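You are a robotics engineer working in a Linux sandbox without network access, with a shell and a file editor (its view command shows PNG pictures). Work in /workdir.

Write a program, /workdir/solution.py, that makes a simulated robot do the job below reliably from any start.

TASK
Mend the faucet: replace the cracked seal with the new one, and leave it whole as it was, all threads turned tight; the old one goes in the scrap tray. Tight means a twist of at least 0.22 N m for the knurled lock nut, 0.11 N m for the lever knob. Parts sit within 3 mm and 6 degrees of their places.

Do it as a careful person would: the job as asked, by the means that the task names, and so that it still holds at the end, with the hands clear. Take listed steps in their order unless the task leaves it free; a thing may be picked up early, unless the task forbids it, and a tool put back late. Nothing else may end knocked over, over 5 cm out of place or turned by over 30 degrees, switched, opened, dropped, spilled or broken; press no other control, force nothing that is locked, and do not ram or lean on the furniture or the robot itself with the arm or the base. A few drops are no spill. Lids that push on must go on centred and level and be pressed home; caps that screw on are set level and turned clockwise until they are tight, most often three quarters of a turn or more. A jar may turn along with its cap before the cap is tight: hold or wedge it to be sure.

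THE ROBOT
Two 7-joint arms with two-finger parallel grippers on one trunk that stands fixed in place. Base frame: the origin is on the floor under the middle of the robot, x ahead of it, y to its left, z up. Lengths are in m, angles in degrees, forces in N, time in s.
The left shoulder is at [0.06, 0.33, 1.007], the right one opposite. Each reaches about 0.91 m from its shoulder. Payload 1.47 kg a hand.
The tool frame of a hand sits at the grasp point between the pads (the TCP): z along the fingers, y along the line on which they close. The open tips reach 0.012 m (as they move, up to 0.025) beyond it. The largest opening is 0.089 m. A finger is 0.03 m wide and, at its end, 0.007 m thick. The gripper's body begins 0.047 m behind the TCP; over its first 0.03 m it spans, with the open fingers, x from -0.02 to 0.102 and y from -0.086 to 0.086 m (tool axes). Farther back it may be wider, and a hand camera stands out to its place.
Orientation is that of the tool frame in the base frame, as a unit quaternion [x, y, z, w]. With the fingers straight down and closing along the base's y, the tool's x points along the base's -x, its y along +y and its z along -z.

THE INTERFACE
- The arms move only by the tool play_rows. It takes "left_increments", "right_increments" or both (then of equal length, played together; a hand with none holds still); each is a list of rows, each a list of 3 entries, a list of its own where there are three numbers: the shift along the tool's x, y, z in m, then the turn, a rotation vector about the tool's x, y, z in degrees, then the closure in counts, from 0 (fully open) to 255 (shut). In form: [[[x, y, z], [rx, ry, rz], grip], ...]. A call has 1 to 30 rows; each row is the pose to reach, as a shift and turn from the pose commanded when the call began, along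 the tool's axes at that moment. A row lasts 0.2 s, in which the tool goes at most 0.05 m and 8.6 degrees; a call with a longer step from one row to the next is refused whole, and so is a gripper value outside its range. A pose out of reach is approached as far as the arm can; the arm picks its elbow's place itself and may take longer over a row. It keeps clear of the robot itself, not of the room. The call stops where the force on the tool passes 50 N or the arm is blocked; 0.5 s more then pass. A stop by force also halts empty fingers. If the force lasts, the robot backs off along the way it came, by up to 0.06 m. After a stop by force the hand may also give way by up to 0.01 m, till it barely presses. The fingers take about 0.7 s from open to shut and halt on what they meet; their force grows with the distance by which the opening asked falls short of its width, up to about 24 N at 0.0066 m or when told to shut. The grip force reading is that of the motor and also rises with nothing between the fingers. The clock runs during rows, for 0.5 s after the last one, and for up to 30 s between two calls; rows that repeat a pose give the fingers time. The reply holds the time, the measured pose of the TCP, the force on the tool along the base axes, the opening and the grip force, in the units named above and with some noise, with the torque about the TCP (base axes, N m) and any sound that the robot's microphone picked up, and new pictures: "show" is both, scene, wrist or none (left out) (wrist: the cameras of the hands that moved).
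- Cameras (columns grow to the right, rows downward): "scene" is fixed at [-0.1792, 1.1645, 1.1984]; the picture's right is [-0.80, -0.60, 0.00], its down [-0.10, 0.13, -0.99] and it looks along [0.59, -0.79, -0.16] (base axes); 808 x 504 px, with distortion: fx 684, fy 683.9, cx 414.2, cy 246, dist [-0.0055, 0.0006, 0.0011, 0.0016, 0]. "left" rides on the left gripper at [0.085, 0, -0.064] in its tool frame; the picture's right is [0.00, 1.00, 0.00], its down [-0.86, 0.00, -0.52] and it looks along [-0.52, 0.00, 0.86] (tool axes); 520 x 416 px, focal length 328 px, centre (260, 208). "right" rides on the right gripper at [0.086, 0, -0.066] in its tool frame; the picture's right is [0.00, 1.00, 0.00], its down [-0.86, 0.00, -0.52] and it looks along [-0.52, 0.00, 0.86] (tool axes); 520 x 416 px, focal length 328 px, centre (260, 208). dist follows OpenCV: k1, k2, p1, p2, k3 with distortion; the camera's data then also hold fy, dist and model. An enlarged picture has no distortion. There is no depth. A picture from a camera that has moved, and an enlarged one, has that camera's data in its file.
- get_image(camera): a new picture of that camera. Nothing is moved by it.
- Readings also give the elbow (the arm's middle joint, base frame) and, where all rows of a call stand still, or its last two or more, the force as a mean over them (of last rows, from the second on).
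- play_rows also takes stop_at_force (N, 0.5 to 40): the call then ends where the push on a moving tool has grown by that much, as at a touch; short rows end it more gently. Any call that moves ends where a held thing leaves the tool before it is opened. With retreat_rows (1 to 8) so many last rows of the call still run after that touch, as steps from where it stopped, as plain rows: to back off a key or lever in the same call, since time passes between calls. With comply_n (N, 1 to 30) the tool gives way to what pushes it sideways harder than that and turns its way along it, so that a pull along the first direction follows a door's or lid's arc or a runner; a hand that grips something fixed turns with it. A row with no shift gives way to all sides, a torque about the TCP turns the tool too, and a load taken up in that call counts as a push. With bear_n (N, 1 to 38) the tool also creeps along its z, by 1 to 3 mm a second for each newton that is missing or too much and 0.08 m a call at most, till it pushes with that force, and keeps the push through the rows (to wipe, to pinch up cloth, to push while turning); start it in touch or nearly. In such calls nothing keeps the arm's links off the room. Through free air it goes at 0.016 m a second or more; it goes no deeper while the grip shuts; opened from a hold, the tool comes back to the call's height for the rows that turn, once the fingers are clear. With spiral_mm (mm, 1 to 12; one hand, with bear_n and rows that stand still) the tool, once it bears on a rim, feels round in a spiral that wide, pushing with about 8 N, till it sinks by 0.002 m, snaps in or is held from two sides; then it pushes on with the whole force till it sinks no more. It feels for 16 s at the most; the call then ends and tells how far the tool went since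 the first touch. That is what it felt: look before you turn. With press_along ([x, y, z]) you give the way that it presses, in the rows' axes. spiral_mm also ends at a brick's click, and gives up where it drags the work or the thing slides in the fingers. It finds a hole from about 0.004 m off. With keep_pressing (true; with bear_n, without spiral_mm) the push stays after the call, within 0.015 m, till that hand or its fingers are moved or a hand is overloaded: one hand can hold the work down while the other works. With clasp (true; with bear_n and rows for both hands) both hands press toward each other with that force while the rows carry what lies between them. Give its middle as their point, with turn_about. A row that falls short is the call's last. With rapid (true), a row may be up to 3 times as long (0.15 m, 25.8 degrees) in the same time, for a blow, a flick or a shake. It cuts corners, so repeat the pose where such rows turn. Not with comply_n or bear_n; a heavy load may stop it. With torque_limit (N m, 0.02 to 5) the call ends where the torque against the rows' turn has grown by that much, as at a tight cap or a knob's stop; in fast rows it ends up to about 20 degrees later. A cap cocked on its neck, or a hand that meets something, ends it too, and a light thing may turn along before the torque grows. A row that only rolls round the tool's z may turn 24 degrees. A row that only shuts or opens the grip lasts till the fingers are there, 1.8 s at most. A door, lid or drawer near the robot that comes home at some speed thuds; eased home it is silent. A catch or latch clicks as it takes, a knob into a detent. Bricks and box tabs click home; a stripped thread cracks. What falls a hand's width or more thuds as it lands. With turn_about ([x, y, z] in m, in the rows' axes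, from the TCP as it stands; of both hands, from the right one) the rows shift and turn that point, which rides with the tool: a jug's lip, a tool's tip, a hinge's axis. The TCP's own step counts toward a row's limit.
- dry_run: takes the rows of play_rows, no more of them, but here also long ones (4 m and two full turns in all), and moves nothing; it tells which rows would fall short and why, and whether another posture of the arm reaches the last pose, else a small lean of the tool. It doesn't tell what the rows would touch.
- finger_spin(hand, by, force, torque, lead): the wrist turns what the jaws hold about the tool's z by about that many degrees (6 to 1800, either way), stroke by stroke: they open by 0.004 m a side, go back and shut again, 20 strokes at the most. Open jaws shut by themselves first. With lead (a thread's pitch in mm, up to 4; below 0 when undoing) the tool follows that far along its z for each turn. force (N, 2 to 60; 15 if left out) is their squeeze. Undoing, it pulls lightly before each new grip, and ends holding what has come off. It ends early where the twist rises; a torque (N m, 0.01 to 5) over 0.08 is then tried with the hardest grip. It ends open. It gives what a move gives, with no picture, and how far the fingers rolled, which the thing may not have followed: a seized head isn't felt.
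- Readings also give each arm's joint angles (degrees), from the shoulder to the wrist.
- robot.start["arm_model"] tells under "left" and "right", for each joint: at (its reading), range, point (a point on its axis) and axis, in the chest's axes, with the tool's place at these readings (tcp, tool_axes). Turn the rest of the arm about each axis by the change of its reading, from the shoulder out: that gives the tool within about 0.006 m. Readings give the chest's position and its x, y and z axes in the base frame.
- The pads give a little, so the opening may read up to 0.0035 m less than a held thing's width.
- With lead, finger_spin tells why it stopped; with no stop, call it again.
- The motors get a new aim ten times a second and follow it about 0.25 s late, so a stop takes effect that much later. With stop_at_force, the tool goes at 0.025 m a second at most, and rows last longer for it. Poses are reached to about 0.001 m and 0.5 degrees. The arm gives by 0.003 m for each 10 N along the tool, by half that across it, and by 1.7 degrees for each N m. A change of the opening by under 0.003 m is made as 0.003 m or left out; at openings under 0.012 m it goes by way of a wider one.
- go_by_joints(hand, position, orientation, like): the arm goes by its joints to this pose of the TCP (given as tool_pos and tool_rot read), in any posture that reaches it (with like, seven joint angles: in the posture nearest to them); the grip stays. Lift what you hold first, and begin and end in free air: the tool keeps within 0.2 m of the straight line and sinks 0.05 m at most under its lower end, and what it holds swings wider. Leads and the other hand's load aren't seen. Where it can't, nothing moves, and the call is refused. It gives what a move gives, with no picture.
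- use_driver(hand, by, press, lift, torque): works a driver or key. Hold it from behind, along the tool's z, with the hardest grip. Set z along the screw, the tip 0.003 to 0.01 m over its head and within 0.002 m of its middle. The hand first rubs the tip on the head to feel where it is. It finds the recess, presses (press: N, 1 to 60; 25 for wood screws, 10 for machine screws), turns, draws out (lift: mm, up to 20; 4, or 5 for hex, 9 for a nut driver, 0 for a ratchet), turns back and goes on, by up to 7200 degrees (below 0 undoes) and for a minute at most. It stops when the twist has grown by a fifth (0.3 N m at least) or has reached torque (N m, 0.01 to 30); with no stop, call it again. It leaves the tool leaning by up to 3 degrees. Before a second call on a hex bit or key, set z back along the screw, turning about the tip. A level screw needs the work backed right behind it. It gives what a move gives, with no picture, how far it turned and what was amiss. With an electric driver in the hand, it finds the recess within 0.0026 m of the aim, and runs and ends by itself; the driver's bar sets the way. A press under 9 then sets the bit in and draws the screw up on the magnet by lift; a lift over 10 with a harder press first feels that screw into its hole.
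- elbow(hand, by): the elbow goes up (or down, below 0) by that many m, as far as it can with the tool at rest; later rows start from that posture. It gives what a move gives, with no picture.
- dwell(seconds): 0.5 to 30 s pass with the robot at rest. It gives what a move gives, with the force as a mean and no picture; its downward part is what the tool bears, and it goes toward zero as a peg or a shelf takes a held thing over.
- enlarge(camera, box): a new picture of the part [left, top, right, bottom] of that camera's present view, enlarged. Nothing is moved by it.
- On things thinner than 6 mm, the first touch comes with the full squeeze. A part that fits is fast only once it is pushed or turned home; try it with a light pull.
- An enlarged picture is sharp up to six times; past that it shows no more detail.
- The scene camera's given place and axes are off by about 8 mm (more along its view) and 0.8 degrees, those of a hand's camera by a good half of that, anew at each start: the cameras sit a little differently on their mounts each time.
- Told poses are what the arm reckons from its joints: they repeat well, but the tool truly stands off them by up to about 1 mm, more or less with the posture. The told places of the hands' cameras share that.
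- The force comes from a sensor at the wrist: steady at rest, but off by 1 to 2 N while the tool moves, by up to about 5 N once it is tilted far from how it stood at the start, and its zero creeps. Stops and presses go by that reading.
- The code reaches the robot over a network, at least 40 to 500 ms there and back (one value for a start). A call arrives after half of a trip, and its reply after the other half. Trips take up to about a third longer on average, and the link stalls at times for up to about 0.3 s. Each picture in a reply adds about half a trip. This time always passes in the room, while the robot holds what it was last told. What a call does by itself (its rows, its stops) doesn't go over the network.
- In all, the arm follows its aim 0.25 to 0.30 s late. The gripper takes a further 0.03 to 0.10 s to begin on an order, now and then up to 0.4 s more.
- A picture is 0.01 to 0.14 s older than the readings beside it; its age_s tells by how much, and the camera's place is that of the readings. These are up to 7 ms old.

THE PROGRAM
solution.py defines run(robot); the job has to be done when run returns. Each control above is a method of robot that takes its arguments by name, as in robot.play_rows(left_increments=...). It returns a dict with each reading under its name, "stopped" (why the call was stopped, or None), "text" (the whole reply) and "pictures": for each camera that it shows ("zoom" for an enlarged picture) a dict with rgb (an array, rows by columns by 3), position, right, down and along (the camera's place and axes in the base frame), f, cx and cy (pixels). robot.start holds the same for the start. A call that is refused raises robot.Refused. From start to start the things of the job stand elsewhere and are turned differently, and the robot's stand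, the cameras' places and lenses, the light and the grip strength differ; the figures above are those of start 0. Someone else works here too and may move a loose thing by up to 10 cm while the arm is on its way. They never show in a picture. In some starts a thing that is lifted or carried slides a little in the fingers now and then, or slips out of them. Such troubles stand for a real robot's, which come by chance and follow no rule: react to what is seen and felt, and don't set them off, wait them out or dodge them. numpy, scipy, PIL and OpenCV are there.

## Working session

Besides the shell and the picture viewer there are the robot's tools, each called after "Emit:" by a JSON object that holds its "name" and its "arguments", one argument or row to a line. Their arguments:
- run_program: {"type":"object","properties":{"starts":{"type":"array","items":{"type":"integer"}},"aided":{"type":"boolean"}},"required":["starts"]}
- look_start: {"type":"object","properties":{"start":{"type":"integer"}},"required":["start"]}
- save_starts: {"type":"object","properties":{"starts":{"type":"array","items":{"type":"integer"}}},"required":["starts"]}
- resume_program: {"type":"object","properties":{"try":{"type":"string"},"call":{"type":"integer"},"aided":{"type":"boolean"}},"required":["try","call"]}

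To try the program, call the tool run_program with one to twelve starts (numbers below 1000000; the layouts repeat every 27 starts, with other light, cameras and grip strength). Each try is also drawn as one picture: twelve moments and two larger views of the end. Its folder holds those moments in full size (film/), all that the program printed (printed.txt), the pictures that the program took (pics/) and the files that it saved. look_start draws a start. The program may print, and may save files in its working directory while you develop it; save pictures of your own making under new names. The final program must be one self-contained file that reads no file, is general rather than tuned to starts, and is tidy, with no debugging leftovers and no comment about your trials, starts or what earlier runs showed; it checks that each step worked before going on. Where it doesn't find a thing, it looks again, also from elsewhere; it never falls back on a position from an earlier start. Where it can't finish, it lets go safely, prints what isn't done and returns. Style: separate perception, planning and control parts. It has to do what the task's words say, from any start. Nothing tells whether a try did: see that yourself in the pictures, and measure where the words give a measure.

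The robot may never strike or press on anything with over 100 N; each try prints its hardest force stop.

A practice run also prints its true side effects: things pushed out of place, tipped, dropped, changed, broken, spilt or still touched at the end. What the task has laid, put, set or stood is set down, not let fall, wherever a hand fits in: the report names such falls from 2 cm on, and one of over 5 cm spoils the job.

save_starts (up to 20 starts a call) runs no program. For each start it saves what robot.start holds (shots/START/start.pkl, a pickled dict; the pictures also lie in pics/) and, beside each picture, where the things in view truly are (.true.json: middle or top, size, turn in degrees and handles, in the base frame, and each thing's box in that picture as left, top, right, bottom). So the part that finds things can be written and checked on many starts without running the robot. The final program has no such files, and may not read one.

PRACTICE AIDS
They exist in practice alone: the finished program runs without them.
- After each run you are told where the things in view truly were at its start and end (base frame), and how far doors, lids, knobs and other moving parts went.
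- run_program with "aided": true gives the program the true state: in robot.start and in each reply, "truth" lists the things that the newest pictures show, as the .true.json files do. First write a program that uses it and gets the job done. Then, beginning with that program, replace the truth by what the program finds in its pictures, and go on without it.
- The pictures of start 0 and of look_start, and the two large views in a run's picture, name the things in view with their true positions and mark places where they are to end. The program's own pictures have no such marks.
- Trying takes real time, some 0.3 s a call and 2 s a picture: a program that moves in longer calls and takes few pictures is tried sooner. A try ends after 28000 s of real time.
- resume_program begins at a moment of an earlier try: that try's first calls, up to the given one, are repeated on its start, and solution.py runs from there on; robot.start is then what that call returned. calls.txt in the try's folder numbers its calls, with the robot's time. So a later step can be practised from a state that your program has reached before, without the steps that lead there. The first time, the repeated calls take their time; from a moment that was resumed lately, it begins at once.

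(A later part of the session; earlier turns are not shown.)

```bash
cd /workdir/dev; cat src/f_job.py
```

```text
# =============================================================================
# The job
# =============================================================================

TURNS = 6  # of both threads
DRAG = 1.3  # how far the lock nut takes the spout along as it gets tight


def need(value, complaint):
    if value is None:
        raise Failure(complaint)
    return value


def search_pattern(step, rings=2):
    """Level offsets: none, then rings of growing size."""
    return [np.zeros(3)] + [ring * step * heading(angle) for ring in range(1, rings + 1)
                            for angle in (0, 180, 90, 270, 45, 225, 135, 315)[:4 * ring]]


class Survey:
    """Finds the faucet, calibrates the working hand's camera on it, and maps the bench."""

    def __init__(self, robot):
        self.robot = robot
        self.arms = [Arm(robot, side) for side in ("left", "right")]

    def slab(self):
        """Where the speckled slab is, from where it shows in several pictures."""
        sightings, first = [], [arm.pose for arm in self.arms]
        views = [arm.camera.view(self.robot.start["pictures"][arm.side], arm.width) for arm in self.arms]
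        for shift in ((0.06, 0.1, 0), (0.1, -0.1, 0), (0.12, 0, -0.06), None):
            sightings += [(view.pose.origin, view.ray(pixel)) for view in views if (pixel := slab_pixel(view)) is not None]
            for i, one in enumerate(sightings):
                for other in sightings[:i]:
                    point, miss = meeting_point(*np.array([one, other]).transpose(1, 0, 2))
                    if one[1] @ other[1] < 0.985 and miss < 0.02 and 0.2 < (point - one[0]) @ one[1] < 1.2:
                        return point
            if shift is not None:
                for arm, pose in zip(self.arms, first):
                    arm.slide_to(pose.origin + shift)
                views = [arm.look() for arm in self.arms]
        raise Failure("the faucet is not to be seen")

    def run(self):
        slab = self.slab()
        arm, idle = sorted(self.arms, key=lambda one: span(one.chain.shoulder, slab))
        side = np.sign(idle.chain.shoulder[1])
        idle.swing_to(tool_pose(idle.chain.shoulder + [0.36, 0.25 * side, 0.12], 35 * side))
        outward = arm.chain.outward(slab)
        arm.swing_to(arm.camera.tool_for(slab, 0.45, outward, 31))
        overview = arm.look()
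        slab = overview.on_level(need(slab_pixel(overview), "the faucet's slab is not to be seen from above"), slab[2])
        dot = self.calibrate(arm, slab + UP * (DOT_LEVEL - SLAB_TOP), outward)
        foot = dot - UP * DOT_LEVEL
        return arm, self.map(arm, Bench(foot, TableMap(foot)), outward)

    def calibrate(self, arm, dot, outward):
        """Looks at the knob's red dot from all sides and touches it. Returns where it is."""
        sightings = []
        for aside, tilt in (((0, 0.08, 0), 31), ((-0.02, -0.08, 0), 22), ((-0.06, 0, 0), 40), ((0.02, 0, 0), 31)):
            if len(sightings) < 2:
                arm.move(arm.camera.tool_for(dot + turn("z", outward) @ aside, 0.25, outward, tilt))
                view = arm.look_at(dot, 0.06)
                if (pixel := sight_dot(view, dot, 0.05)) is not None:
                    sightings.append((view, pixel))
        if len(sightings) < 2:
            raise Failure("the knob's red dot is not to be seen")
        dot, miss = meeting_point(np.array([view.pose.origin for view, _ in sightings]),
                                  np.array([view.ray(pixel) for view, pixel in sightings]))
        if miss > 0.004:
            raise Failure("the views of the knob do not agree")
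        for angle, height in ((-130, 0.04), (-45, 0.015), (45, 0.04), (130, 0.015), (90, 0.04), (0, 0.02), (-90, 0.04)):
            if len(sightings) < 6:
                arm.move(tool_pose(dot + UP * max(height, 0.04), outward + angle))
                arm.move(tool_pose(dot + UP * height, outward + angle))
                view = arm.look_at(dot, 0.025)
                if (pixel := sight_dot(view, dot, 0.018)) is not None:
                    sightings.append((view, pixel))
                arm.rise_to(dot[2] + 0.04)
        if len(sightings) < 5:
            raise Failure("the knob's red dot is not to be seen from near")
        dot, _ = calibrate(arm.camera, sightings, dot)
        arm.move(tool_pose(dot + UP * 0.04, outward))
        arm.jaws(0)
        if not arm.feel_along(-UP * 0.028, 2, 0.001):
            raise Failure("the knob is not felt where it is seen")
        top = arm.pose.origin[2] - tip_reach(0)
        arm.rise_to(top + 0.042)
        arm.jaws(FULL_OPENING)
        dot, misfit = calibrate(arm.camera, sightings, dot, top + 0.0003)
        if misfit > 2:
            raise Failure("the hand's camera cannot be calibrated")
        return dot

    def map(self, arm, bench, outward):
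        foot = bench.foot
        arm.move(arm.camera.tool_for(foot, 0.46, outward, 31))
        view = arm.look()
        view.wood = arm.camera.wood = table_tint(view, foot)
        faucet = fit_yaw(view, FAUCET, Pose(foot), 180)
        spout = fit_yaw(view, TUBE, bench.on_post(SPOUT.seat), 180)
        lever = fit_yaw(view, HANDLE, bench.on_post(LEVER.seat, faucet.pose.yaw), 8)
        trace('yaws', faucet.pose.yaw, faucet.score, spout.pose.yaw, spout.score, lever.pose.yaw, lever.score, view.wood)
        if min(faucet.score, spout.score, lever.score) < 0.15:
            raise Failure("it cannot be made out how the faucet is turned")
        bench.yaw, bench.spout_yaw, bench.lever_yaw = faucet.pose.yaw, spout.pose.yaw, lever.pose.yaw
        bench.peg = faucet.pose.to_world(PEG_FROM_FAUCET)
        bench.places = {part: bench.seat(part) for part in (KNOB, LEVER, DOME, NUT, GLIDE, SPOUT)}
        planner, views = Planner(arm.chain, arm.camera, bench), [view]
        for angle in (-110, 120):
            pose = planner.viewpoint(foot + 0.15 * heading(outward + angle), 0.46)
            if pose is not None:
                arm.move(pose)
                views.append(arm.look())
        for view in views:
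            bench.table.add(view)
            bench.tray = bench.tray or find_tray(view, foot[2])
            if NEW_SEAL not in bench.places:
                if seal := find_lying(view, NEW_SEAL, Pose(view.on_level(view.centre, foot[2])), 0.24):
                    bench.places[NEW_SEAL] = seal
        return bench


class Hand:
    """Finds, takes, carries and sets down things on the bench with one arm."""

    def __init__(self, arm, bench):
        self.arm, self.bench = arm, bench
        self.planner = Planner(arm.chain, arm.camera, bench)
        self.hold = None

    def go(self, goal):
        """Goes to the goal over the things on the bench."""
        opening = self.hold.width if self.hold else max(self.arm.width, 0.03)
        for pose in need(self.planner.route(self.arm.aim, goal, opening, self.hold), "there is no free way for the hand"):
            self.arm.move(pose, step=0.03 if self.hold else 0.045)
        trace('at', self.arm.pose.origin, tool_angles(self.arm.pose.axes).round(1), self.arm.joints)

    def look_down_at(self, point, distance=0.33):
        pose = self.planner.viewpoint(point, distance)
        if pose is None:
            return None
        self.go(pose)
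        return self.arm.look()

    def _lookouts(self, near):
        """Points of the table to search around: where a thing was, then all around the faucet."""
        foot = self.bench.foot
        ring = [foot + 0.2 * heading(self.arm.chain.outward(foot) + angle) for angle in (-110, 180, 110, -55, 55)]
        near = [at_height(near, foot[2])] if near is not None else []
        return near + sorted(ring, key=lambda point: span(point, (near or [foot])[0]))

    def find(self, part, near=None):
        """Searches the bench for a part that lies flat, and notes its place."""
        bench = self.bench
        bench.places.pop(part, None)
        self.arm.jaws(FULL_OPENING)
        for point in self._lookouts(near):
            if view := self.look_down_at(point):
                pose = find_lying(view, part, Pose(point), 0.16)
                if pose and all(span(pose.origin, other.origin) > 0.015 for other in bench.places.values()):
                    bench.places[part] = pose
                    return pose
        raise Failure(f"the {part.name} is not to be found")

    def find_tray(self):
        bench = self.bench
        for point in self._lookouts(bench.tray and bench.tray.origin):
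            if (view := self.look_down_at(point, 0.36)) and (tray := find_tray(view, bench.foot[2])):
                bench.tray = tray
                return tray
        raise Failure("the scrap tray is not to be found")

    def _shape_held(self):
        return seal_shape(self.arm.width) if self.hold.part.rubber else self.hold.part.shape

    def measure(self, reach, swing):
        """How the held part sits in the jaws now."""
        part, pose = self.hold.part, self.hold.pose
        middle = (self.arm.pose * pose).to_world([0, 0, part.shape.height * 0.6])
        view = self.arm.look_at(middle, max(part.shape.radius, 0.02) + reach + 0.006)
        fit = fit_held(view, self._shape_held(), pose, reach, swing, np.zeros(3) if part is SPOUT else None,
                       [(POST, Pose(self.bench.foot))])
        change = pose.inverse() * fit.pose
        trace('held', part.name, fit.pose.origin, 'change', change.origin * 1000, Rotation.from_matrix(change.axes).as_rotvec(degrees=True).round(1), fit.score, 'world', self.arm.pose * fit.pose)
        return fit

    def close_on(self, part, pose):
        """Shuts the jaws on the part at that pose. Returns whether they hold it."""
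        soft = part.rubber and span(pose.origin, self.bench.foot) > 0.02
        self.arm.jaws(SOFT_GRIP if soft else 0)
        trace('grip', part.name, self.arm.width, self.arm.force)
        if not soft and not -0.004 < self.arm.width - part.width < 0.0035:
            return False
        if part not in (LEVER, SPOUT):
            pose = upright(pose.origin, tool_angles(self.arm.pose.axes)[0])
        self.hold = Hold(part, self.arm.pose.inverse() * pose, self.arm.width)
        self.bench.places.pop(part, None)
        return True

    def release(self, opening=None):
        self.arm.jaws(opening or self.hold.part.width + 0.012)
        self.hold = None

    def has_dropped(self):
        return self.arm.width < self.hold.width - 0.008

    def is_steady(self):
        """Whether the held part still sits as it did when it was taken."""
        if self.has_dropped():
            return False
        before, now = self.hold.seen, self.measure(0.004, 5)
        change = before.pose.inverse() * now.pose
        loose = 3 if self.hold.part.rubber else 1
        return now.score > max(0.15, 0.5 * before.score) and np.linalg.norm(change.origin) < 0.0016 * loose \
            and change.lean < 3.5 * loose

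    def take(self, part):
        """Takes a lying part off the table and lifts it a little. Returns whether it is held."""
        arm, bench, opening = self.arm, self.bench, part.width + 0.013
        pose = bench.places.get(part) or self.find(part)
        for attempt in range(6):
            grasp = need(self.planner.grasp(part, pose, opening), f"the hand cannot get at the {part.name}")
            arm.jaws(opening + 0.01)
            self.go(grasp.shifted(UP * 0.06))
            seen = find_lying(arm.look_at(pose.origin + UP * 0.005, 0.075 if part is LEVER else 0.05), part, pose, 0.018)
            if seen and span(seen.origin, pose.origin) < 0.006 and (part is not LEVER or abs(wrap(seen.yaw - pose.yaw)) < 6):
                break
            pose = bench.places[part] = seen or self.find(part, pose.origin)
        else:
            raise Failure(f"the {part.name} does not stay where it is seen")
        yaw, tilt, _ = tool_angles(grasp.axes)
        grasp = grip_pose(part, seen.origin, yaw + wrap(seen.yaw - pose.yaw) * (part is LEVER), tilt)
        bench.places[part] = seen
        arm.jaws(opening)
        arm.move(grasp.shifted(UP * (part.shape.height + 0.003)))
        growth = (tip_reach(SOFT_GRIP if part.rubber else part.width) - tip_reach(opening)) * np.cos(np.radians(tilt))
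        touching = grasp.origin[2] - part.grab - (tip_reach(part.width) - tip_reach(opening)) * np.cos(np.radians(tilt))
        arm.feel(Pose(at_height(grasp.origin, touching - 0.004), grasp.axes), 2.5, 0.002)
        error = arm.pose.origin[2] - touching
        trace('table touch', error * 1000)
        if abs(error) < 0.003:
            arm.move(Pose(at_height(grasp.origin, arm.pose.origin[2] + growth + part.grab), grasp.axes))
            lying = Pose(seen.origin + UP * error, seen.axes)
            if self.close_on(part, lying):
                self.hold.pose.origin[1] = 0.0
                self.hold.seen = self.measure(0.004, 5)
                arm.rise_to(arm.aim.origin[2] + 0.05)
                return True
        arm.jaws(opening)
        arm.rise_to(grasp.origin[2] + 0.06)
        return False

    def set_down(self):
        """Sets the held part on a bare place of the table, or notes where it fell."""
        arm, bench, hold = self.arm, self.bench, self.hold
        part, tried = hold.part, []
        while not self.has_dropped():
            if len(tried) == 6:
                raise Failure(f"there is no free place for the {part.name}")
            place = need(self.planner.parking(hold, tried), f"there is no free place for the {part.name}")
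            tried.append(place.origin)
            goal = hold.tool_at(place)
            self.go(goal.shifted(UP * 0.075))
            view = arm.look()
            bench.table.revise(view, place.origin, 0.045, [(Shape(ring_section(0, 34, 34)), (view.tool * hold.pose).shifted(-UP * 0.006))])
            trace('park', part.name, place, bench.table.room_at(place.origin))
            if part is not LEVER and bench.table.room_at(place.origin) < part.shape.radius + 0.006:
                continue
            arm.move(goal.shifted(UP * 0.032))
            if not self.has_dropped():
                arm.feel(goal.shifted(-UP * 0.03), 2.5, 0.003)
                trace('down', (arm.pose.origin - goal.origin) * 1000)
            break
        fell_at = (arm.pose * hold.pose).origin
        self.release(part.width + 0.016)
        arm.rise_to(bench.foot[2] + 0.085)
        guess = upright(at_height(fell_at, bench.foot[2]), (arm.pose * hold.pose).yaw)
        pose = find_lying(arm.look_at(guess.origin, 0.075 if part is LEVER else 0.06), part, guess, 0.028)
        bench.places[part] = pose or self.find(part, fell_at)

    def fetch(self, part, over_post):
        """Brings a lying part over the post, held upright and steady; `over_post` is its pose there."""
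        for _ in range(8):
            if not self.take(part):
                continue
            if tool_angles(self.arm.aim.axes)[1] < 3 and self.is_steady():
                self.go(self.hold.tool_at(over_post))
                if self.is_steady():
< truncated lines 291-463 >
...elf.arm, self.hand
        arm.rest()
        free = arm.force
        for _ in range(6):
            hub = arm.aim * hand.hold.pose
            arm.feel_along(UP * (seat.origin[2] - 0.002 - hub.origin[2]), 7, 0.0025)
            hub = arm.pose * hand.hold.pose
            trace('seat spout', hub.origin[2] - seat.origin[2], arm.force - free)
            if hub.origin[2] < seat.origin[2] + 0.002:
                return
            ease = 0.00025 * (arm.force - free) * [1, 1, 0] + UP * 0.001
            tube_up = swivel(0.7 * np.cross(heading(seat.yaw), UP), hub.to_world([0, 0, 0.02]) - arm.aim.origin)
            arm.play([arm.aim.nudged(tube_up).shifted(ease)] * 2)

    def spout_height(self, seat):
        """How far over its seat the spout is seen, from the hand's place over its tube."""
        view = self.arm.look_at(seat.origin + UP * 0.065, 0.045)
        bodies = [(POST, Pose(self.bench.foot))]
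        fit = fit_shape(view, SPOUT.shape, seat.shifted(UP * 0.025), [slide(UP * 0.03), *level_slides(0.001)], bodies,
                        accept=lambda pose: has_colour(view, SPOUT, pose, bodies))
        trace('spout height', (fit.pose.origin - seat.origin) * 1000, fit.score)
        if fit.score < 0.2:
            raise Failure("the spout with its top seal is not to be seen")
        return fit.pose.origin[2] - seat.origin[2]

    def carry_spout(self, seat, top, entry):
        """Carries the held spout to the seat, lowers it there and lets go."""
        arm, hand = self.arm, self.hand
        hand.go(hand.hold.tool_at(Pose(at_height(seat.origin, top + 0.02), seat.axes)))
        self.enter_spout(seat, entry)
        for _ in range(4):
            self.seat_spout(seat)
            hand.release(0.045)
            self.bench.places[SPOUT] = seat
            arm.rise_to(arm.aim.origin[2] + 0.07)
            height = self.spout_height(seat)
            if height < 0.004:
                return
            self.grip_spout(seat.shifted(UP * height))
        raise Failure("the spout does not go down to its seat")

    def park_spout(self):
        arm, hand, bench = self.arm, self.hand, self.bench
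        seat = need(self.planner.peg_pose(), "the spout cannot be set on its peg")
        hand.go((seat * SPOUT_HELD.inverse()).shifted(UP * 0.07))
        fit = fit_shape(arm.look_at(bench.peg + UP * 0.05, 0.055), PEG, upright(bench.peg, bench.yaw),
                        [*level_slides(0.02)], contrast=0.06)
        trace('peg', fit.pose, fit.score)
        if fit.score < 0.2:
            raise Failure("the peg is not to be seen")
        bench.peg = fit.pose.origin
        seat = upright(bench.peg + UP * PEG_FOOT, seat.yaw)
        self.grip_spout(bench.seat(SPOUT))
        self.lift_spout(bench.foot[2] + POST_TOP)
        self.carry_spout(seat, bench.foot[2] + PEG_TOP, bench.foot[2] + PEG_TOP - 0.002)

    def return_spout(self):
        arm, hand, bench = self.arm, self.hand, self.bench
        seat = bench.on_post(SPOUT.seat, bench.spout_yaw + DRAG)
        hand.go((seat * SPOUT_HELD.inverse()).shifted(UP * 0.095))
        seat = upright(self.sight_post() + UP * SPOUT.seat, seat.yaw)
        self.grip_spout(bench.places[SPOUT])
        self.lift_spout(bench.foot[2] + PEG_TOP)
        self.carry_spout(seat, bench.foot[2] + POST_TOP, bench.foot[2] + SHOULDER - 0.001)

    def spout_error(self):
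        """By how much the spout is turned from how it was found."""
        bench = self.bench
        self.hand.go(self.arm.camera.tool_for(bench.foot, 0.42, self.outward, 31))
        fit = fit_yaw(self.arm.look(), TUBE, bench.seat(SPOUT), 40)
        trace('spout yaw', fit.pose.yaw, fit.score)
        if fit.score < 0.2:
            raise Failure("the spout is not to be seen")
        return wrap(fit.pose.yaw - bench.spout_yaw)

    def swivel_spout(self, wanted):
        """Swivels the loose spout until it is turned by `wanted` from how it was found."""
        arm, bench = self.arm, self.bench
        held = tool_pose(tube_point(0.11), 180, 22).inverse()
        for _ in range(3):
            error = self.spout_error()
            if abs(error - wanted) < 1:
                return
            grasps = [bench.on_post(SPOUT.seat, bench.spout_yaw + angle) * held.inverse()
                      for angle in np.linspace(error, wanted, 3 + int(abs(error - wanted)))]
            arm.jaws(0.045)
            self.hand.go(grasps[0].shifted(UP * 0.04))
            if not arm.feel(grasps[0], 5, 0.004):
                arm.jaws(0)
                arm.play(grasps[1:], stop_at_force=8)
            arm.jaws(0.045)
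            arm.rise_to(arm.aim.origin[2] + 0.07)

    # ---- the seals

    def steep_approach(self, yaw):
        """Brings the steeply tilted, open hand over the post. Returns where the post stands for it."""
        above = grip_pose(OLD_SEAL, self.bench.foot + UP * 0.2, yaw, STEEP).shifted(UP * 0.03)
        self.hand.go(tool_pose(above.origin, yaw, 30))
        self.arm.move(above)
        self.arm.move(above.shifted(-UP * 0.07))
        return self.sight_post()

    def cock_on_shoulder(self, push):
        """Lets the held ring, which is around the thread, hang aslant on the post's shoulder."""
        arm = self.arm
        arm.feel_along(push * 0.007, 2.5, 0.001)
        trace('side', arm.pose.origin, arm.stop_reason[:20])
        arm.feel_along(-UP * 0.012, 2, 0.001)
        trace('shoulder', arm.pose.origin, arm.stop_reason[:20])
        self.hand.release(0.062)

    def lift_old_seal(self, yaw):
        """Lifts the cracked seal off the post. Returns whether the jaws hold it."""
        arm, hand, forward = self.arm, self.hand, heading(yaw)
        arm.jaws(0.062)
        foot = self.steep_approach(yaw)
        seat = Pose(foot + UP * OLD_SEAL.seat)
        grasp = grip_pose(OLD_SEAL, seat.origin, yaw, STEEP, lift=-0.002)
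        arm.move(grasp.shifted(UP * 0.02))
        arm.feel(grasp, 4, 0.002)
        trace('at old seal', (arm.pose.origin - grasp.origin) * 1000, arm.joints)
        if not hand.close_on(OLD_SEAL, seat):
            arm.jaws(0.062)
            arm.rise_to(self.clear + 0.02)
            return False
        arm.feel_along(UP * 0.081, 10, 0.005)
        self.cock_on_shoulder(-forward)
        cocked = foot - 0.0015 * forward + UP * (SHOULDER - 0.003)
        axes = tool_axes(yaw, 42)
        arm.feel(Pose(cocked - axes @ [0.003, 0, 0.003], axes), 8, 0.004)
        if not hand.close_on(OLD_SEAL, Pose(cocked)):
            arm.jaws(0.062)
            arm.rise_to(self.clear + 0.03)
            return False
        arm.feel_along(0.002 * forward + UP * 0.012, 10, 0.002)
        arm.move(arm.aim.shifted(UP * 0.1), step=0.015)
        trace('old seal up', arm.width)
        hand.hold.width = arm.width
        hand.hold.pose = Pose([0.003, 0, 0.016], tool_axes(0, 25).T)
        if arm.width < 0.012:
            hand.release(0.062)
        return hand.hold is not None

    def scrap_old_seal(self):
        arm, hand, bench = self.arm, self.hand, self.bench
        yaw = need(self.planner.steep_yaw(), "the hand cannot get at the cracked seal")
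        hand.find_tray()
        if not any(self.lift_old_seal(yaw) for _ in range(4)):
            raise Failure("the cracked seal does not come off")
        for _ in range(4):
            goal = need(self.planner.over_tray(hand.hold.pose.origin), "the scrap tray is out of reach")
            hand.go(goal.shifted(UP * 0.13))
            tray = find_tray(arm.look(), bench.foot[2])
            if tray and span(tray.origin, bench.tray.origin) < 0.008:
                break
            bench.tray = tray or hand.find_tray()
        arm.move(goal.shifted(UP * 0.04))
        arm.feel(goal.shifted(-UP * 0.012), 2, 0.003)
        trace('in tray', (arm.pose.origin - goal.origin) * 1000, arm.width)
        hand.release(0.056)
        arm.rise_to(goal.origin[2] + 0.08)
        view = arm.look_at(bench.tray.origin, 0.07)
        find_lying(view, OLD_SEAL, bench.tray.shifted(UP * TRAY_FLOOR), 0.028)

    def fit_new_seal(self):
        arm, hand, bench = self.arm, self.hand, self.bench
        yaw = need(self.planner.steep_yaw(), "the hand cannot get at the seal's seat")
        forward = heading(yaw)
        arm.jaws(0.062)
        foot = self.steep_approach(yaw)
        arm.rise_to(self.clear + 0.03)
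        arm.move(tool_pose(arm.aim.origin + UP * 0.01, yaw, 30))
        hand.fetch(NEW_SEAL, upright(at_height(bench.foot, self.clear + 0.004), yaw))
        arm.feel(hand.hold.tool_at(bench.on_post(SHOULDER + 0.004, yaw)), 3, 0.004)
        trace('new seal at thread', arm.pose.origin, arm.width, arm.stop_reason[:20])
        self.cock_on_shoulder(forward)
        seat = Pose(foot + UP * NEW_SEAL.seat)
        seated = grip_pose(NEW_SEAL, seat.origin, yaw, STEEP, lift=-0.001)
        middle, axes = seated.to_local(seat.origin + UP * 0.0045), tool_axes(yaw, 48)
        arm.feel(Pose(foot + 0.0015 * forward + UP * (SHOULDER - 0.003) - axes @ middle, axes), 8, 0.004)
        if not hand.close_on(NEW_SEAL, seat):
            raise Failure("the new seal is not where it was hung")
        hand.hold.pose = seated.inverse() * upright(seat.origin, yaw)
        arm.feel_along(UP * 0.006, 5, 0.002)
        arm.feel(seated.shifted(UP * (SHOULDER + 0.005 - NEW_SEAL.seat)), 6, 0.002)
        for offset in search_pattern(0.001):
            fit = hand.measure(0.005, 8)
            goal = seated.shifted(turn("z", yaw) @ offset)
            arm.feel(goal.shifted(UP * (SHOULDER + 0.003 - NEW_SEAL.seat)), 4, 0.001)
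            arm.feel(goal.shifted(-UP * 0.004), 3, 0.003)
            trace('new seal down', offset, (arm.pose.origin - seated.origin) * 1000)
            if arm.pose.origin[2] < seated.origin[2] + 0.01:
                break
            arm.rise_to(seated.origin[2] + SHOULDER + 0.003 - NEW_SEAL.seat)
        hand.release(0.062)
        arm.move(arm.aim.shifted(UP * 0.03 - 0.03 * forward))
        arm.rise_to(self.clear + 0.03)
        arm.move(tool_pose(arm.aim.origin + UP * 0.01, yaw, 30))
        self.over_post()
        self.height_on_post(NEW_SEAL, -0.004, 0.02)

    # ---- building up

    def lower_onto_post(self, part, yaw, rest):
        """Lowers the held part until it is `rest` over its seat, feeling round where it catches."""
        arm, hand = self.arm, self.hand
        seat = self.bench.seat(part).origin
        for offset in search_pattern(0.0007):
            goal = hand.hold.tool_at(upright(seat + offset, yaw))
            arm.move(Pose(at_height(goal.origin, arm.aim.origin[2]), goal.axes))
            arm.feel(goal.shifted(-UP * 0.003), 4, 0.0025)
            if rest + 0.002 < arm.pose.origin[2] - goal.origin[2] < part.catch - 0.002:
                arm.feel_along(-UP * (arm.pose.origin[2] - goal.origin[2] + 0.002), 10, 0.002)
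            height = arm.pose.origin[2] - goal.origin[2]
            trace('lowered', part.name, offset * 1000, height * 1000, arm.force)
            if hand.has_dropped():
                return False
            if height < rest + 0.002:
                return True
            arm.rise_to(arm.aim.origin[2] + 0.003)
        return False

    def bears_twist(self, part):
        """Whether the part holds out against well over its twist; the pads may first slide to its flats."""
        arm, hand, seat = self.arm, self.hand, self.bench.seat(part)
        arm.move(grip_pose(part, seat.origin, self.outward + 30))
        arm.rest()
        zero, twists = arm.torque[2], [0.0]
        if not hand.close_on(part, seat):
            raise Failure(f"the {part.name} cannot be gripped")
        while len(twists) < 55 and twists[-1] < 1.4 * part.twist:
            arm.roll(0.6)
            moving = arm.torque[2]
            arm.rest()
            twists.append(min(moving, arm.torque[2]) - zero)
        trace('twists', np.round(twists, 2))
        hand.release()
        return twists[-1] >= 1.4 * part.twist

    def screw_down(self, part, height):
        """Screws on the part, which is `height` over its seat, until it is tight."""
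        arm, seat = self.arm, self.bench.seat(part)
        self.hand.hold = None
        for _ in range(7):
            rolled = arm.spin(720, part.pitch, 1.4 * part.twist)
            tight = bool(arm.stop_reason)
            height = max(0.0, height - rolled / 360 * part.pitch)
            trace('spin', rolled, height * 1000, arm.pose.origin, arm.joints[6], arm.stop_reason)
            arm.jaws(part.width + 0.013)
            arm.roll(wrap(tool_angles(arm.aim.axes)[0] - self.outward) - 30, step=20, free=True)
            arm.move(grip_pose(part, seat.origin + UP * height, self.outward + 30))
            if tight and self.bears_twist(part):
                return
        raise Failure(f"the {part.name} does not get tight")

    def put_back(self, part):
        arm, hand, bench = self.arm, self.hand, self.bench
        yaw = bench.lever_yaw if part is LEVER else self.outward + 30 * bool(part.pitch)
        for _ in range(4):
            hand.fetch(part, upright(at_height(bench.foot, self.clear), yaw))
            if self.lower_onto_post(part, yaw, TURNS * part.pitch):
                break
            arm.rise_to(self.clear + 0.03)
            hand.set_down()
        else:
            raise Failure(f"the {part.name} does not go on")
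        if part.pitch:
            self.screw_down(part, TURNS * part.pitch)
        else:
            hand.release()
        bench.places[part] = bench.seat(part)
        self.over_post(yaw if part is LEVER else None)
        self.height_on_post(part, -0.003, 0.01)

    def lock_spout(self):
        """Puts back the lock nut so that it locks the spout turned as it was found."""
        arm, hand, seat = self.arm, self.hand, self.bench.seat(NUT)
        self.swivel_spout(DRAG)
        self.put_back(NUT)
        for _ in range(2):
            if abs(self.spout_error()) < 1.6:
                return
            arm.jaws(NUT.width + 0.013)
            self.over_post(self.outward - 90)
            arm.feel(grip_pose(NUT, seat.origin, self.outward - 90), 8, 0.004)
            if hand.close_on(NUT, seat):
                arm.roll(-180, NUT.pitch / 2)
                hand.release()
                self.over_post()
                self.swivel_spout(DRAG)
                arm.jaws(NUT.width + 0.013)
                self.over_post()
                arm.feel(grip_pose(NUT, seat.origin, self.outward), 8, 0.004)
                self.screw_down(NUT, NUT.pitch / 2)
                self.bench.places[NUT] = seat
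                self.over_post()


def run(robot):
    steps, done = [("find the faucet",)], 0
    try:
        repair = Repair(*Survey(robot).run())
        steps = repair.steps()
        for name, step, *arguments in steps:
            trace('=====', name)
            step(*arguments)
            done += 1
        print("The faucet is mended.")
    except (Failure, robot.Refused) as trouble:
        print(f"Stopped: {trouble}. Not done: " + "; ".join(step[0] for step in steps[done:]) + ".")
```

```bash
cd /workdir/dev; sed -n 288,466p src/f_job.py
```

```text
            if tool_angles(self.arm.aim.axes)[1] < 3 and self.is_steady():
                self.go(self.hold.tool_at(over_post))
                if self.is_steady():
                    return
            self.set_down()
        raise Failure(f"the {part.name} cannot be brought to the faucet")


class Repair:
    """The steps of the repair."""

    def __init__(self, arm, bench):
        self.arm, self.bench = arm, bench
        self.hand = Hand(arm, bench)
        self.planner = self.hand.planner
        self.outward = arm.chain.outward(bench.foot)
        self.clear = bench.foot[2] + POST_TOP + 0.012

    def steps(self):
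        taken_off = (KNOB, LEVER, DOME, NUT, GLIDE)
        steps = [(f"take off the {part.name}", self.take_off, part) for part in taken_off]
        steps += [("set the spout and its top seal on the peg", self.park_spout),
                  ("put the cracked seal in the scrap tray", self.scrap_old_seal),
                  ("fit the new seal", self.fit_new_seal),
                  ("put back the spout and its top seal", self.return_spout)]
        steps += [("put back the glide ring", self.put_back, GLIDE), ("put back the knurled lock nut", self.lock_spout)]
        return steps + [(f"put back the {part.name}", self.put_back, part) for part in (DOME, LEVER, KNOB)]

    # ---- looking at the faucet

    def sight_post(self):
        """Where the bare post stands for the hand in its present posture."""
        foot = self.bench.foot
        fit = fit_shape(self.arm.look_at(foot + UP * 0.17, 0.035), POST, Pose(foot), level_slides(0.003))
        trace('post', (fit.pose.origin - foot) * 1000, fit.score)
        return fit.pose.origin if fit.score > 0.15 else foot

    def height_on_post(self, part, low, high):
        """How far over its seat the part is seen on the post, or None."""
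        seat = self.bench.seat(part)
        middle = seat.shifted(UP * (low + high) / 2)
        view = self.arm.look_at(middle.origin + UP * part.shape.height, 0.03 + (high - low) / 2)
        bodies = [(POST, Pose(self.bench.foot))] * (part is not KNOB)
        fit = fit_shape(view, part.shape, middle, [slide(UP * (high - low) / 2), *level_slides(0.001)], bodies, costs=[0, 0.03, 0.03],
                        accept=lambda pose: has_colour(view, part, pose, bodies))
        trace('on post', part.name, (fit.pose.origin - seat.origin) * 1000, fit.score, getattr(view, 'colour', None))
        return fit.pose.origin[2] - seat.origin[2] if fit.score > 0.17 else None

    def over_post(self, yaw=None):
        """Takes the empty hand up over the post."""
        self.arm.rise_to(self.clear + 0.035)
        self.hand.go(tool_pose(at_height(self.bench.foot, self.clear + 0.04), self.outward if yaw is None else yaw))

    # ---- taking apart

    def lever_side(self):
        """The hand's yaw for the lever: along its handle, whichever way the wrist does better."""
        yaw = self.bench.lever_yaw
        return yaw if abs(wrap(yaw - self.outward)) < 135 else yaw + 180

    def unscrew(self, part, opening):
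        """Undoes the part stroke by stroke until a light pull lifts it. Returns whether it is held."""
        arm, seat = self.arm, self.bench.seat(part)
        for stroke in range(26):
            pose = seat.shifted(UP * min(stroke, 14) * part.pitch / 2)
            if stroke:
                arm.roll(180, step=20, free=True)
            arm.move(grip_pose(part, pose.origin, self.outward - 90))
            if not self.hand.close_on(part, pose):
                return False
            arm.roll(-180, part.pitch / 2)
            if not arm.feel_along(UP * 0.005, 6, 0.001):
                trace('free after', stroke + 1)
                return not self.hand.has_dropped()
            self.hand.release(opening)
        raise Failure(f"the {part.name} does not come off its thread")

    def take_off(self, part):
        arm, hand, bench, opening = self.arm, self.hand, self.bench, part.width + 0.013
        for _ in range(4):
            yaw = self.lever_side() if part is LEVER else self.outward - 90 * bool(part.pitch)
            seat = bench.seat(part)
            arm.jaws(opening)
            self.over_post(yaw)
            arm.move(grip_pose(part, seat.origin, yaw).shifted(UP * (part.shape.height + 0.003)))
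            if arm.feel(grip_pose(part, seat.origin, yaw), 8, 0.004):
                raise Failure(f"something is in the way of the fingers at the {part.name}")
            if self.unscrew(part, opening) if part.pitch else hand.close_on(part, seat):
                hand.hold.seen = hand.measure(0.004, 5)
                rise = self.clear - (arm.aim * hand.hold.pose).origin[2]
                if not arm.feel_along(UP * rise, 10, 0.005) and not hand.has_dropped():
                    hand.is_steady()
                    hand.set_down()
                    return
            hand.release(opening) if hand.hold else arm.jaws(opening)
            self.over_post()
            if self.height_on_post(part, -0.002, 0.012) is None:
                hand.find(part, bench.foot)
                return
        raise Failure(f"the {part.name} does not come off")

    # ---- the spout

    def grip_spout(self, guess):
        """Takes the spout by its tube where it stands on the post or the peg."""
        arm, hand = self.arm, self.hand
        bodies = [(POST, Pose(self.bench.foot))]
        for _ in range(3):
            arm.jaws(0.045)
            hand.go((guess * SPOUT_HELD.inverse()).shifted(UP * 0.07))
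            fit = fit_yaw(arm.look(), TUBE, guess, 25, bodies)
            trace('spout', fit.pose, fit.score)
            if fit.score < 0.2:
                raise Failure("the spout is not to be seen where it was left")
            guess = fit.pose
            grasp = guess * SPOUT_HELD.inverse()
            arm.move(grasp.shifted(UP * 0.04))
            if not arm.feel(grasp, 5, 0.004) and hand.close_on(SPOUT, guess):
                hand.hold.pose = SPOUT_HELD
                return
        raise Failure("the spout cannot be gripped")

    def remeasure_spout(self, reach=0.006, swing=6):
        """Updates how the spout sits in the jaws; it swings between the pads at the lightest knock."""
        hand = self.hand
        if hand.has_dropped():
            raise Failure("the spout has slipped out of the fingers")
        fit = hand.measure(reach, swing)
        if fit.score < 0.3:
            fit = max(fit, hand.measure(0.03, 15), key=lambda one: one.score)
        if fit.score < 0.2:
            raise Failure("it cannot be made out how the spout sits in the fingers")
        hand.hold.pose = fit.pose

    def lift_spout(self, top):
        """Draws the held spout off the post or peg whose top is at that height."""
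        arm, hand = self.arm, self.hand
        for _ in range(5):
            self.remeasure_spout()
            pose = arm.aim * hand.hold.pose
            if pose.origin[2] > top + 0.008:
                return
            level = upright(pose.origin, pose.yaw)
            if pose.lean > 2.5:
                arm.feel(hand.hold.tool_at(level), 6, 0.002)
            arm.feel_along(UP * (top + 0.016 - pose.origin[2]), 12, 0.004)
        raise Failure("the spout does not come off")

    def enter_spout(self, seat, entry):
        """Lowers the held spout until its bore, a close fit from the height `entry` down, is on the post or peg."""
        arm, hand = self.arm, self.hand
        leaning = seat.nudged(swivel(0.5 * np.cross(heading(seat.yaw), UP)))

        def tool_for(z, offset):
            return hand.hold.tool_at(Pose(at_height(seat.origin + turn("z", seat.yaw) @ offset, z), leaning.axes))

        for offset in search_pattern(0.0007) * 2:
            for _ in range(5):
                self.remeasure_spout()
                z = (arm.pose * hand.hold.pose).origin[2]
                if z < entry + 0.008:
                    break
                arm.move(tool_for(z, offset))
                arm.feel(tool_for(entry + 0.004, offset), 3, 0.004)
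            arm.move(tool_for(entry + 0.003, offset))
            arm.feel(tool_for(entry - 0.012, offset), 3.5, 0.001)
            z = (arm.pose * hand.hold.pose).origin[2]
            trace('enter spout', z - entry, offset * 1000, arm.force)
            if z < entry - 0.006:
                return
            arm.rise_to(arm.aim.origin[2] + entry + 0.004 - z)
        raise Failure("the spout does not go on")

    def seat_spout(self, seat):
        """Pushes the entered spout down; where it sticks, eases the side load and lifts its tube a little."""
        arm, hand = self.arm, self.hand
        arm.rest()
        free = arm.force
        for _ in range(6):
```

```bash
cd /workdir/dev; cat src/a_base.py src/b_shapes.py src/e_control.py
```

```text
"""Mend the faucet: strip it, swap the cracked seal for the new one, build it up again.

Parts of this file: geometry, shapes of the things, perception, planning, control, the job.
Lengths are in m, angles in degrees, forces in N.
"""
from dataclasses import dataclass, field

import cv2
import numpy as np
from scipy import ndimage
from scipy.optimize import least_squares
from scipy.spatial.transform import Rotation


class Failure(Exception):
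    """A step cannot be completed."""


# =============================================================================
# Geometry
# =============================================================================

UP = np.array([0.0, 0.0, 1.0])
FULL_OPENING = 0.0888
PAD_HALF_WIDTH = 0.015


def unit(vectors):
    vectors = np.asarray(vectors, float)
    return vectors / np.maximum(np.linalg.norm(vectors, axis=-1, keepdims=True), 1e-12)


def wrap(angle, period=360.0):
    return (angle + period / 2) % period - period / 2


def heading(angle):
    """Level unit vector(s) with the given azimuth."""
    angle = np.radians(angle)
    return np.stack([np.cos(angle), np.sin(angle), np.zeros_like(angle)], -1)


def azimuth(vector):
    return float(np.degrees(np.arctan2(vector[1], vector[0])))


def span(a, b):
    """Level distance between two points."""
    return float(np.hypot(a[0] - b[0], a[1] - b[1]))


def at_height(point, z):
    return np.array([point[0], point[1], z], float)


def turn(axis, angle):
    return Rotation.from_euler(axis, angle, degrees=True).as_matrix()


def tool_axes(yaw, tilt=0.0, roll=0.0):
    """Tool orientation: the camera side faces `yaw`, the fingers swing toward it by `tilt`."""
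    return turn("z", yaw) @ turn("x", roll) @ np.diag([1.0, -1.0, -1.0]) @ turn("y", tilt)


def tool_angles(axes):
    """Yaw, tilt and roll of a tool orientation."""
    yaw = azimuth(axes[:, 1]) + 90
    roll = -np.degrees(np.arcsin(np.clip(axes[2, 1], -1, 1)))
    rest = tool_axes(yaw, 0, roll).T @ axes
    return np.array([wrap(yaw), np.degrees(np.arctan2(rest[0, 2], rest[0, 0])), roll])


def tip_reach(opening):
    """How far the fingertips reach beyond the TCP at this opening."""
    return np.sqrt(0.055 ** 2 - (opening / 2 - 0.0089) ** 2) - 0.03004


class Pose:
    """A place and an orientation; `a * b` is b given in the frame a."""

    def __init__(self, origin=(0, 0, 0), axes=None):
        self.origin = np.array(origin, float)
        self.axes = np.eye(3) if axes is None else np.array(axes, float)

    def __mul__(self, other):
        return Pose(self.origin + self.axes @ other.origin, self.axes @ other.axes)

    def inverse(self):
        return Pose(-self.axes.T @ self.origin, self.axes.T)

    def to_world(self, points):
        return np.asarray(points, float) @ self.axes.T + self.origin

    def to_local(self, points):
        return (np.asarray(points, float) - self.origin) @ self.axes

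    def shifted(self, shift):
        return Pose(self.origin + shift, self.axes)

    def nudged(self, twist):
        """Shifted by twist[:3] and turned about its own origin by the rotation vector twist[3:]."""
        rotation = Rotation.from_rotvec(twist[3:], degrees=True).as_matrix()
        return Pose(self.origin + twist[:3], rotation @ self.axes)

    @property
    def yaw(self):
        return azimuth(self.axes[:, 0])

    @property
    def lean(self):
        return float(np.degrees(np.arccos(np.clip(self.axes[2, 2], -1, 1))))


def upright(origin, yaw=0.0):
    return Pose(origin, turn("z", yaw))


def tool_pose(origin, yaw, tilt=0.0):
    return Pose(origin, tool_axes(yaw, tilt))


# =============================================================================
# Shapes of the things
# =============================================================================

class Shape:
    """A body of revolution about z, given in mm by its section, with the edges that a picture shows of it.

    `section` runs anticlockwise in (radius, height); `rims` are circles and `lines` straight edges;
    `tube` is (one end, other end, radius) of a round rod that is fixed to it; `stretch` makes it oval.
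    """

    CELL = 0.0002

    def __init__(self, section=(), rims=(), lines=(), tube=None, stretch=(1, 1, 1)):
        self.stretch = np.array(stretch, float)
        self.section = np.array(section, float).reshape(-1, 2) / 1000
        self.rims = np.array(rims, float).reshape(-1, 2) / 1000
        self.lines = np.array(lines, float).reshape(-1, 2, 3) / 1000
        self.tube = tube and [np.array(value, float) / 1000 for value in tube]
        self.radius, self.height = np.vstack([self.section, self.rims, [[0, 0]]]).max(0)
        self.solid = np.zeros((int(self.height / self.CELL) + 3, int(self.radius / self.CELL) + 3), np.uint8)
        if len(self.section):
            cv2.fillPoly(self.solid, [np.round(self.section / self.CELL).astype(np.int32)], 1)
            self.solid = cv2.erode(self.solid, np.ones((3, 3), np.uint8))
            self.solid[0] = 0

    def contains(self, points):
        points = points / self.stretch
        rows = np.clip(points[..., 2] / self.CELL + 0.5, 0, self.solid.shape[0] - 1).astype(int)
        columns = np.clip(np.hypot(points[..., 0], points[..., 1]) / self.CELL + 0.5, 0, self.solid.shape[1] - 1)
        return self.solid[rows, columns.astype(int)] > 0

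    def edges(self, eye, spacing=0.002):
        """Points on the rims, lines and silhouette as seen from `eye`, and the edge's direction at each."""
        points, directions, lines = [], [], list(self.lines)
        for radius, height in self.rims:
            angles = np.linspace(0, 360, max(24, int(2 * np.pi * radius / spacing)), endpoint=False)
            points.append(radius * heading(angles) + UP * height)
            directions.append(heading(angles + 90))
        for low, high in zip(self.section, self.section[1:]):
            if high[1] - low[1] > 0.001:
                slope = (high[0] - low[0]) / (high[1] - low[1])
                cosine = (low[0] + slope * (eye[2] - low[1])) / max(np.hypot(eye[0], eye[1]), 1e-6)
                if abs(cosine) < 0.95:
                    for side in (-1, 1):
                        outward = heading(azimuth(eye) + side * np.degrees(np.arccos(cosine)))
                        lines.append([low[0] * outward + UP * low[1], high[0] * outward + UP * high[1]])
        if self.tube:
            begin, end, radius = self.tube
            along = unit(end - begin)
            to_eye = (eye - begin) - along * ((eye - begin) @ along)
            cosine = radius / np.linalg.norm(to_eye)
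            for side in (-1, 1):
                offset = radius * (cosine * unit(to_eye) + side * np.sqrt(1 - cosine ** 2) * np.cross(along, unit(to_eye)))
                lines.append([begin + offset, end + offset])
        for begin, end in lines:
            count = max(1, int(np.linalg.norm(end - begin) / spacing))
            points.append(begin + (end - begin) * (np.arange(count)[:, None] + 0.5) / count)
            directions.append(np.tile(unit(end - begin), (count, 1)))
        return np.vstack(points) * self.stretch, unit(np.vstack(directions) * self.stretch)


def ring_section(inner, outer, height):
    return [(inner, 0), (outer, 0), (outer, height), (inner, height)]


def seal_shape(width=0.0515):
    """A seal, squeezed to that width along y."""
    rims = [(25.5, 1.4), (25.5, 7.6), (19.4, 7.6), (19.4, 1.4)]
    section = [(20.8, 0), (24.1, 0), *rims[:2], (24.1, 9), (20.8, 9), *rims[2:]]
    return Shape(section, rims, stretch=(1, min(1, width / 0.0515), 1))


def square_lines(half_x, half_y, height):
    corners = [(half_x, half_y), (-half_x, half_y), (-half_x, -half_y), (half_x, -half_y)]
    return [((*corners[i - 1], height), (*corners[i], height)) for i in range(4)]


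def tube_point(distance):
    """The middle of the spout's tube at this distance from its hub's axis, in the spout's frame."""
    return np.array([distance, 0, 0.0235 + 0.404 * distance])


def tube_between(near, far):
    return 1000 * tube_point(near / 1000), 1000 * tube_point(far / 1000), 9.9


DOT = Shape(rims=[(5.85, 0)])
TUBE = Shape(tube=tube_between(45, 160))
HANDLE_EDGES = [((24, side * 7.8, 12), (80, side * 7.8, 20)) for side in (-1, 1)] + [((81.5, -7, 20), (81.5, 7, 20))]
HANDLE = Shape(lines=HANDLE_EDGES)
POST = Shape([(0, 68), (18.75, 68), (18.75, 142), (17.4, 145), (16.2, 145), (16.2, 156), (15.2, 158), (12.6, 158),
              (12.6, 171), (5.5, 172), (5.5, 192), (3, 192), (3, 201), (0, 202)],
             rims=[(12.6, 171), (15.2, 158), (16.2, 156), (18.75, 142), (2.8, 200.5)])
PEG = Shape([(0, 12), (18, 12), (18, 63), (16.3, 65), (0, 65)], rims=[(16.3, 65), (18, 63)],
            lines=square_lines(35, 35, 12))
FAUCET = Shape(lines=square_lines(75, 55, 55) + [np.add(edge, (0, 0, 172)) for edge in HANDLE_EDGES]
               + [np.add(edge, (-150, 95, 0)) for edge in square_lines(35, 35, 12)])
TRAY = Shape(lines=square_lines(55, 55, 28) + square_lines(51, 51, 28))

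DOT_LEVEL = 0.2136
POST_TOP = 0.2025
SHOULDER = 0.145
SLAB_TOP = 0.055
TRAY_FLOOR, TRAY_RIM = 0.003, 0.028
PEG_FOOT, PEG_TOP = 0.012, 0.065
PEG_FROM_FAUCET = np.array([-0.150, 0.095, 0.0])
ANY = (-9, 9)


@dataclass(frozen=True, eq=False)
class Part:
    """A part of the faucet. Its frame lies in the middle of its underside.

    `seat`: the height of that point over the table when the part is in place; `width`: what the jaws read on it;
    `swatch`: (radius, height) of a circle on it that shows its colour; `colour`: the ranges of its warmth,
    greenness and brightness there, relative to the table; `grab`: how far over its underside the fingertips end;
    `pitch` and `twist`: of its thread, and the twist that counts as tight.
    """
    name: str
    shape: Shape
    seat: float
    width: float
    swatch: tuple
    colour: tuple
    grab: float = 0.0015
    catch: float = 0.0
    pitch: float = 0.0
    twist: float = 0.0
    rubber: bool = False


KNOB = Part("lever knob",
            Shape([(0, 0), (12.2, 0), (12.2, 9), (13.3, 12), (13.3, 17), (8.75, 21.1), (0, 21.1)],
                  rims=[(5.85, 21.4), (8.75, 21.1), (13.3, 17)]),
            seat=0.1925, width=0.027, swatch=(0.003, 0.021), colour=(ANY, (-9, -0.2), ANY),
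            grab=0.004, pitch=0.001, twist=0.11)
LEVER_HUB = Shape([(0, 0), (19.7, 0), (19.9, 17), (16.9, 20.6), (0, 20.6)],
                  rims=[(16.9, 20.6), (19.9, 17), (19.7, 0)])
LEVER = Part("faucet lever",
             Shape(LEVER_HUB.section * 1000, LEVER_HUB.rims * 1000, HANDLE_EDGES + square_lines(5.3, 5.3, 20.5)),
             seat=0.172, width=0.039, swatch=(0.012, 0.0205), colour=((-1.2, 0), ANY, ANY), grab=0.003, catch=0.018)
DOME = Part("dome cover",
            Shape([(12.95, 0), (24.9, 0), (24.9, 5), (24, 8.8), (22, 11.5), (18, 13.6), (12.95, 14)],
                  rims=[(12.95, 14), (24.9, 0)]),
            seat=0.158, width=0.048, swatch=(0.018, 0.0135), colour=((-1.2, 0), ANY, ANY), catch=0.012)
NUT = Part("knurled lock nut", Shape(ring_section(17, 25.4, 13.2), rims=[(17, 13.2), (25.35, 13.2), (25.6, 0)]),
           seat=0.145, width=0.050, swatch=(0.021, 0.013), colour=((0.15, 9), (-0.1, 9), ANY), pitch=0.0015, twist=0.22)
GLIDE = Part("glide ring", Shape(ring_section(19.3, 26.5, 9), rims=[(19.3, 9), (26.8, 9), (26.5, 0)]),
             seat=0.136, width=0.053, swatch=(0.023, 0.009), colour=((-0.9, -0.1), ANY, (-0.5, 9)), catch=0.007)
SEAL = dict(shape=seal_shape(), width=0.051, swatch=(0.0225, 0.009), grab=0.001, rubber=True)
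TOP_SEAL = Part("blue top seal", seat=0.127, colour=((-9, -0.7), ANY, ANY), **SEAL)
OLD_SEAL = Part("cracked seal", seat=0.068, colour=((-0.4, 0.5), ANY, (-9, 0)), **SEAL)
NEW_SEAL = Part("new seal", seat=0.068, colour=((-0.9, 0.2), ANY, (-9, -0.6)), **SEAL)
SPOUT = Part("swivel spout",
             Shape(ring_section(19.5, 25.5, 57.6), rims=[(25.7, 57.6), (19.6, 57.6), (19.6, 50.5), (19.6, 0)],
                   tube=tube_between(28, 160)),
             seat=0.077, width=0.020, swatch=(0.0227, 0.059), colour=TOP_SEAL.colour)

SOFT_GRIP = 0.038


# =============================================================================
# Control
# =============================================================================

class Arm:
    """One arm. It keeps track of the commanded pose, so that goals can be given in the base frame."""

    MAX_ROWS = 30

    def __init__(self, robot, side):
        self.robot, self.side = robot, side
        start = robot.start
        chest = Pose(start["chest position"], np.array(start["chest axes"]).T)
        self.chain = Chain(start["arm_model"][side], chest)
        self.grip = 0
        self._read(start)
        self._resync()
        self.camera = HandCamera(start["pictures"][side], self.pose)

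    def _read(self, reply):
        def get(name):
            return reply[f"{self.side}_{name}"]
        self.pose = Pose(get("tool_pos"), Rotation.from_quat(get("tool_rot")).as_matrix())
        self.force, self.torque = np.array(get("force")), np.array(get("torque"))
        self.width, self.joints = get("gripper_width"), np.array(get("joint angles"))
        self.stop_reason = reply["stopped"] or ""
        return reply

    def _resync(self):
        self.aim, self.doubt = self.pose, 1.0

    def _blend(self, distance):
        """Corrects the tracked command by the reading; `doubt` is its variance in units of the reading's."""
        self.doubt += 0.02 + (distance / 0.1) ** 2
        gain = self.doubt / (self.doubt + 1)
        miss = np.r_[self.pose.origin - self.aim.origin,
                     Rotation.from_matrix(self.pose.axes @ self.aim.axes.T).as_rotvec(degrees=True)]
        if np.linalg.norm(miss[:3]) > 0.002 or np.linalg.norm(miss[3:]) > 1.5:
            self._resync()
        else:
            self.aim, self.doubt = self.aim.nudged(gain * miss), gain

    def play(self, path, free=False, **options):
        """Plays poses as rows. Returns whether the move was stopped. `free`: the hand touches nothing."""
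        for first in range(0, len(path), self.MAX_ROWS):
            chunk, home = path[first:first + self.MAX_ROWS], self.aim.inverse()
            rows = [[step.origin.tolist(), Rotation.from_matrix(step.axes).as_rotvec(degrees=True).tolist(), self.grip]
                    for step in (home * pose for pose in chunk)]
            self._read(self.robot.play_rows(**{f"{self.side}_increments": rows}, **options))
            if self.stop_reason:
                self._resync()
                return True
            distance, self.aim = np.linalg.norm(rows[-1][0]), chunk[-1]
            if free:
                self._blend(distance)
        return False

    def _rows_needed(self, goal, step, turn_step):
        angles = np.abs(self.chain.unwound(goal) - self.chain.unwound(self.aim))
        return max(np.linalg.norm(goal.origin - self.aim.origin) / step, np.linalg.norm(angles) / turn_step, 1)

    def move(self, goal, step=0.04):
        """Goes to the goal through free air, starting and ending gently."""
        for _ in range(8):
            if self._rows_needed(goal, 3e-4, 0.25) <= 1:
                return
            count = int(np.ceil(1.5 * self._rows_needed(goal, step, 8))) + 1
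            part = min(1.0, 0.97 * self.MAX_ROWS / count) if count > self.MAX_ROWS else 1.0
            count = min(count, self.MAX_ROWS)
            ramp = np.arange(1, count + 1) / count
            stopped = self.play(self.chain.line(self.aim, goal, part * ramp ** 2 * (3 - 2 * ramp)), free=True)
            if stopped and "left the tool" not in self.stop_reason:
                raise Failure(f"the arm was stopped on its way ({self.stop_reason})")
        if self._rows_needed(goal, 0.003, 2) > 1:
            raise Failure("the arm does not reach its goal")

    def feel(self, goal, force, step=0.002):
        """Goes slowly toward the goal until the push grows by `force`. Returns whether it was stopped."""
        count = int(np.ceil(self._rows_needed(goal, step, 3)))
        return self.play(self.chain.line(self.aim, goal, np.arange(1, count + 1) / count), stop_at_force=force)

    def feel_along(self, shift, force, step=0.002):
        return self.feel(self.aim.shifted(np.array(shift, float)), force, step)

    def slide_to(self, origin):
        """Goes straight to the place without turning."""
        count = int(span(origin, self.aim.origin) / 0.03) + 3
        self.play([self.aim.shifted((origin - self.aim.origin) * i / count) for i in range(1, count + 1)], free=True)

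    def rise_to(self, z):
        if self.aim.origin[2] < z - 0.002:
            self.move(Pose(at_height(self.aim.origin, z), self.aim.axes))

    def roll(self, angle, rise=0.0, step=15, **options):
        """Rolls about the tool's z (clockwise from above when it points down) while it rises."""
        count = int(np.ceil(abs(angle) / step))
        return self.play([Pose(self.aim.origin + UP * rise * i / count, self.aim.axes @ turn("z", angle * i / count))
                          for i in range(1, count + 1)], **options)

    def jaws(self, opening):
        self.grip = int(np.clip(round(255 * (1 - opening / FULL_OPENING)), 0, 255))
        self.play([self.aim] * 2)

    def rest(self, seconds=0.5):
        self._read(self.robot.dwell(seconds=seconds))

    def swing_to(self, goal):
        """Goes to the goal by its joints, ending in the elbow-up posture."""
        joints, _ = self.chain.solve([goal])
        self._read(self.robot.go_by_joints(hand=self.side, position=goal.origin.tolist(), like=joints[0].tolist(),
                                           orientation=Rotation.from_matrix(goal.axes).as_quat().tolist()))
        self._resync()

    def spin(self, angle, lead, torque):
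        """Screws on what the jaws hold. Returns how far the fingers rolled."""
        reply = self._read(self.robot.finger_spin(hand=self.side, by=angle, lead=lead * 1000, torque=torque))
        self._resync()
        return abs(reply["fingers rolled"])

    def look(self):
        return self.camera.view(self.robot.get_image(camera=self.side)["pictures"][self.side], self.width)

    def look_at(self, point, radius):
        """An enlarged picture of what lies within `radius` of the point."""
        box = self.camera.box_around(self.pose, point, radius)
        if box is None:
            return self.look()
        return self.camera.view(self.robot.enlarge(camera=self.side, box=box)["pictures"]["zoom"], self.width)
```

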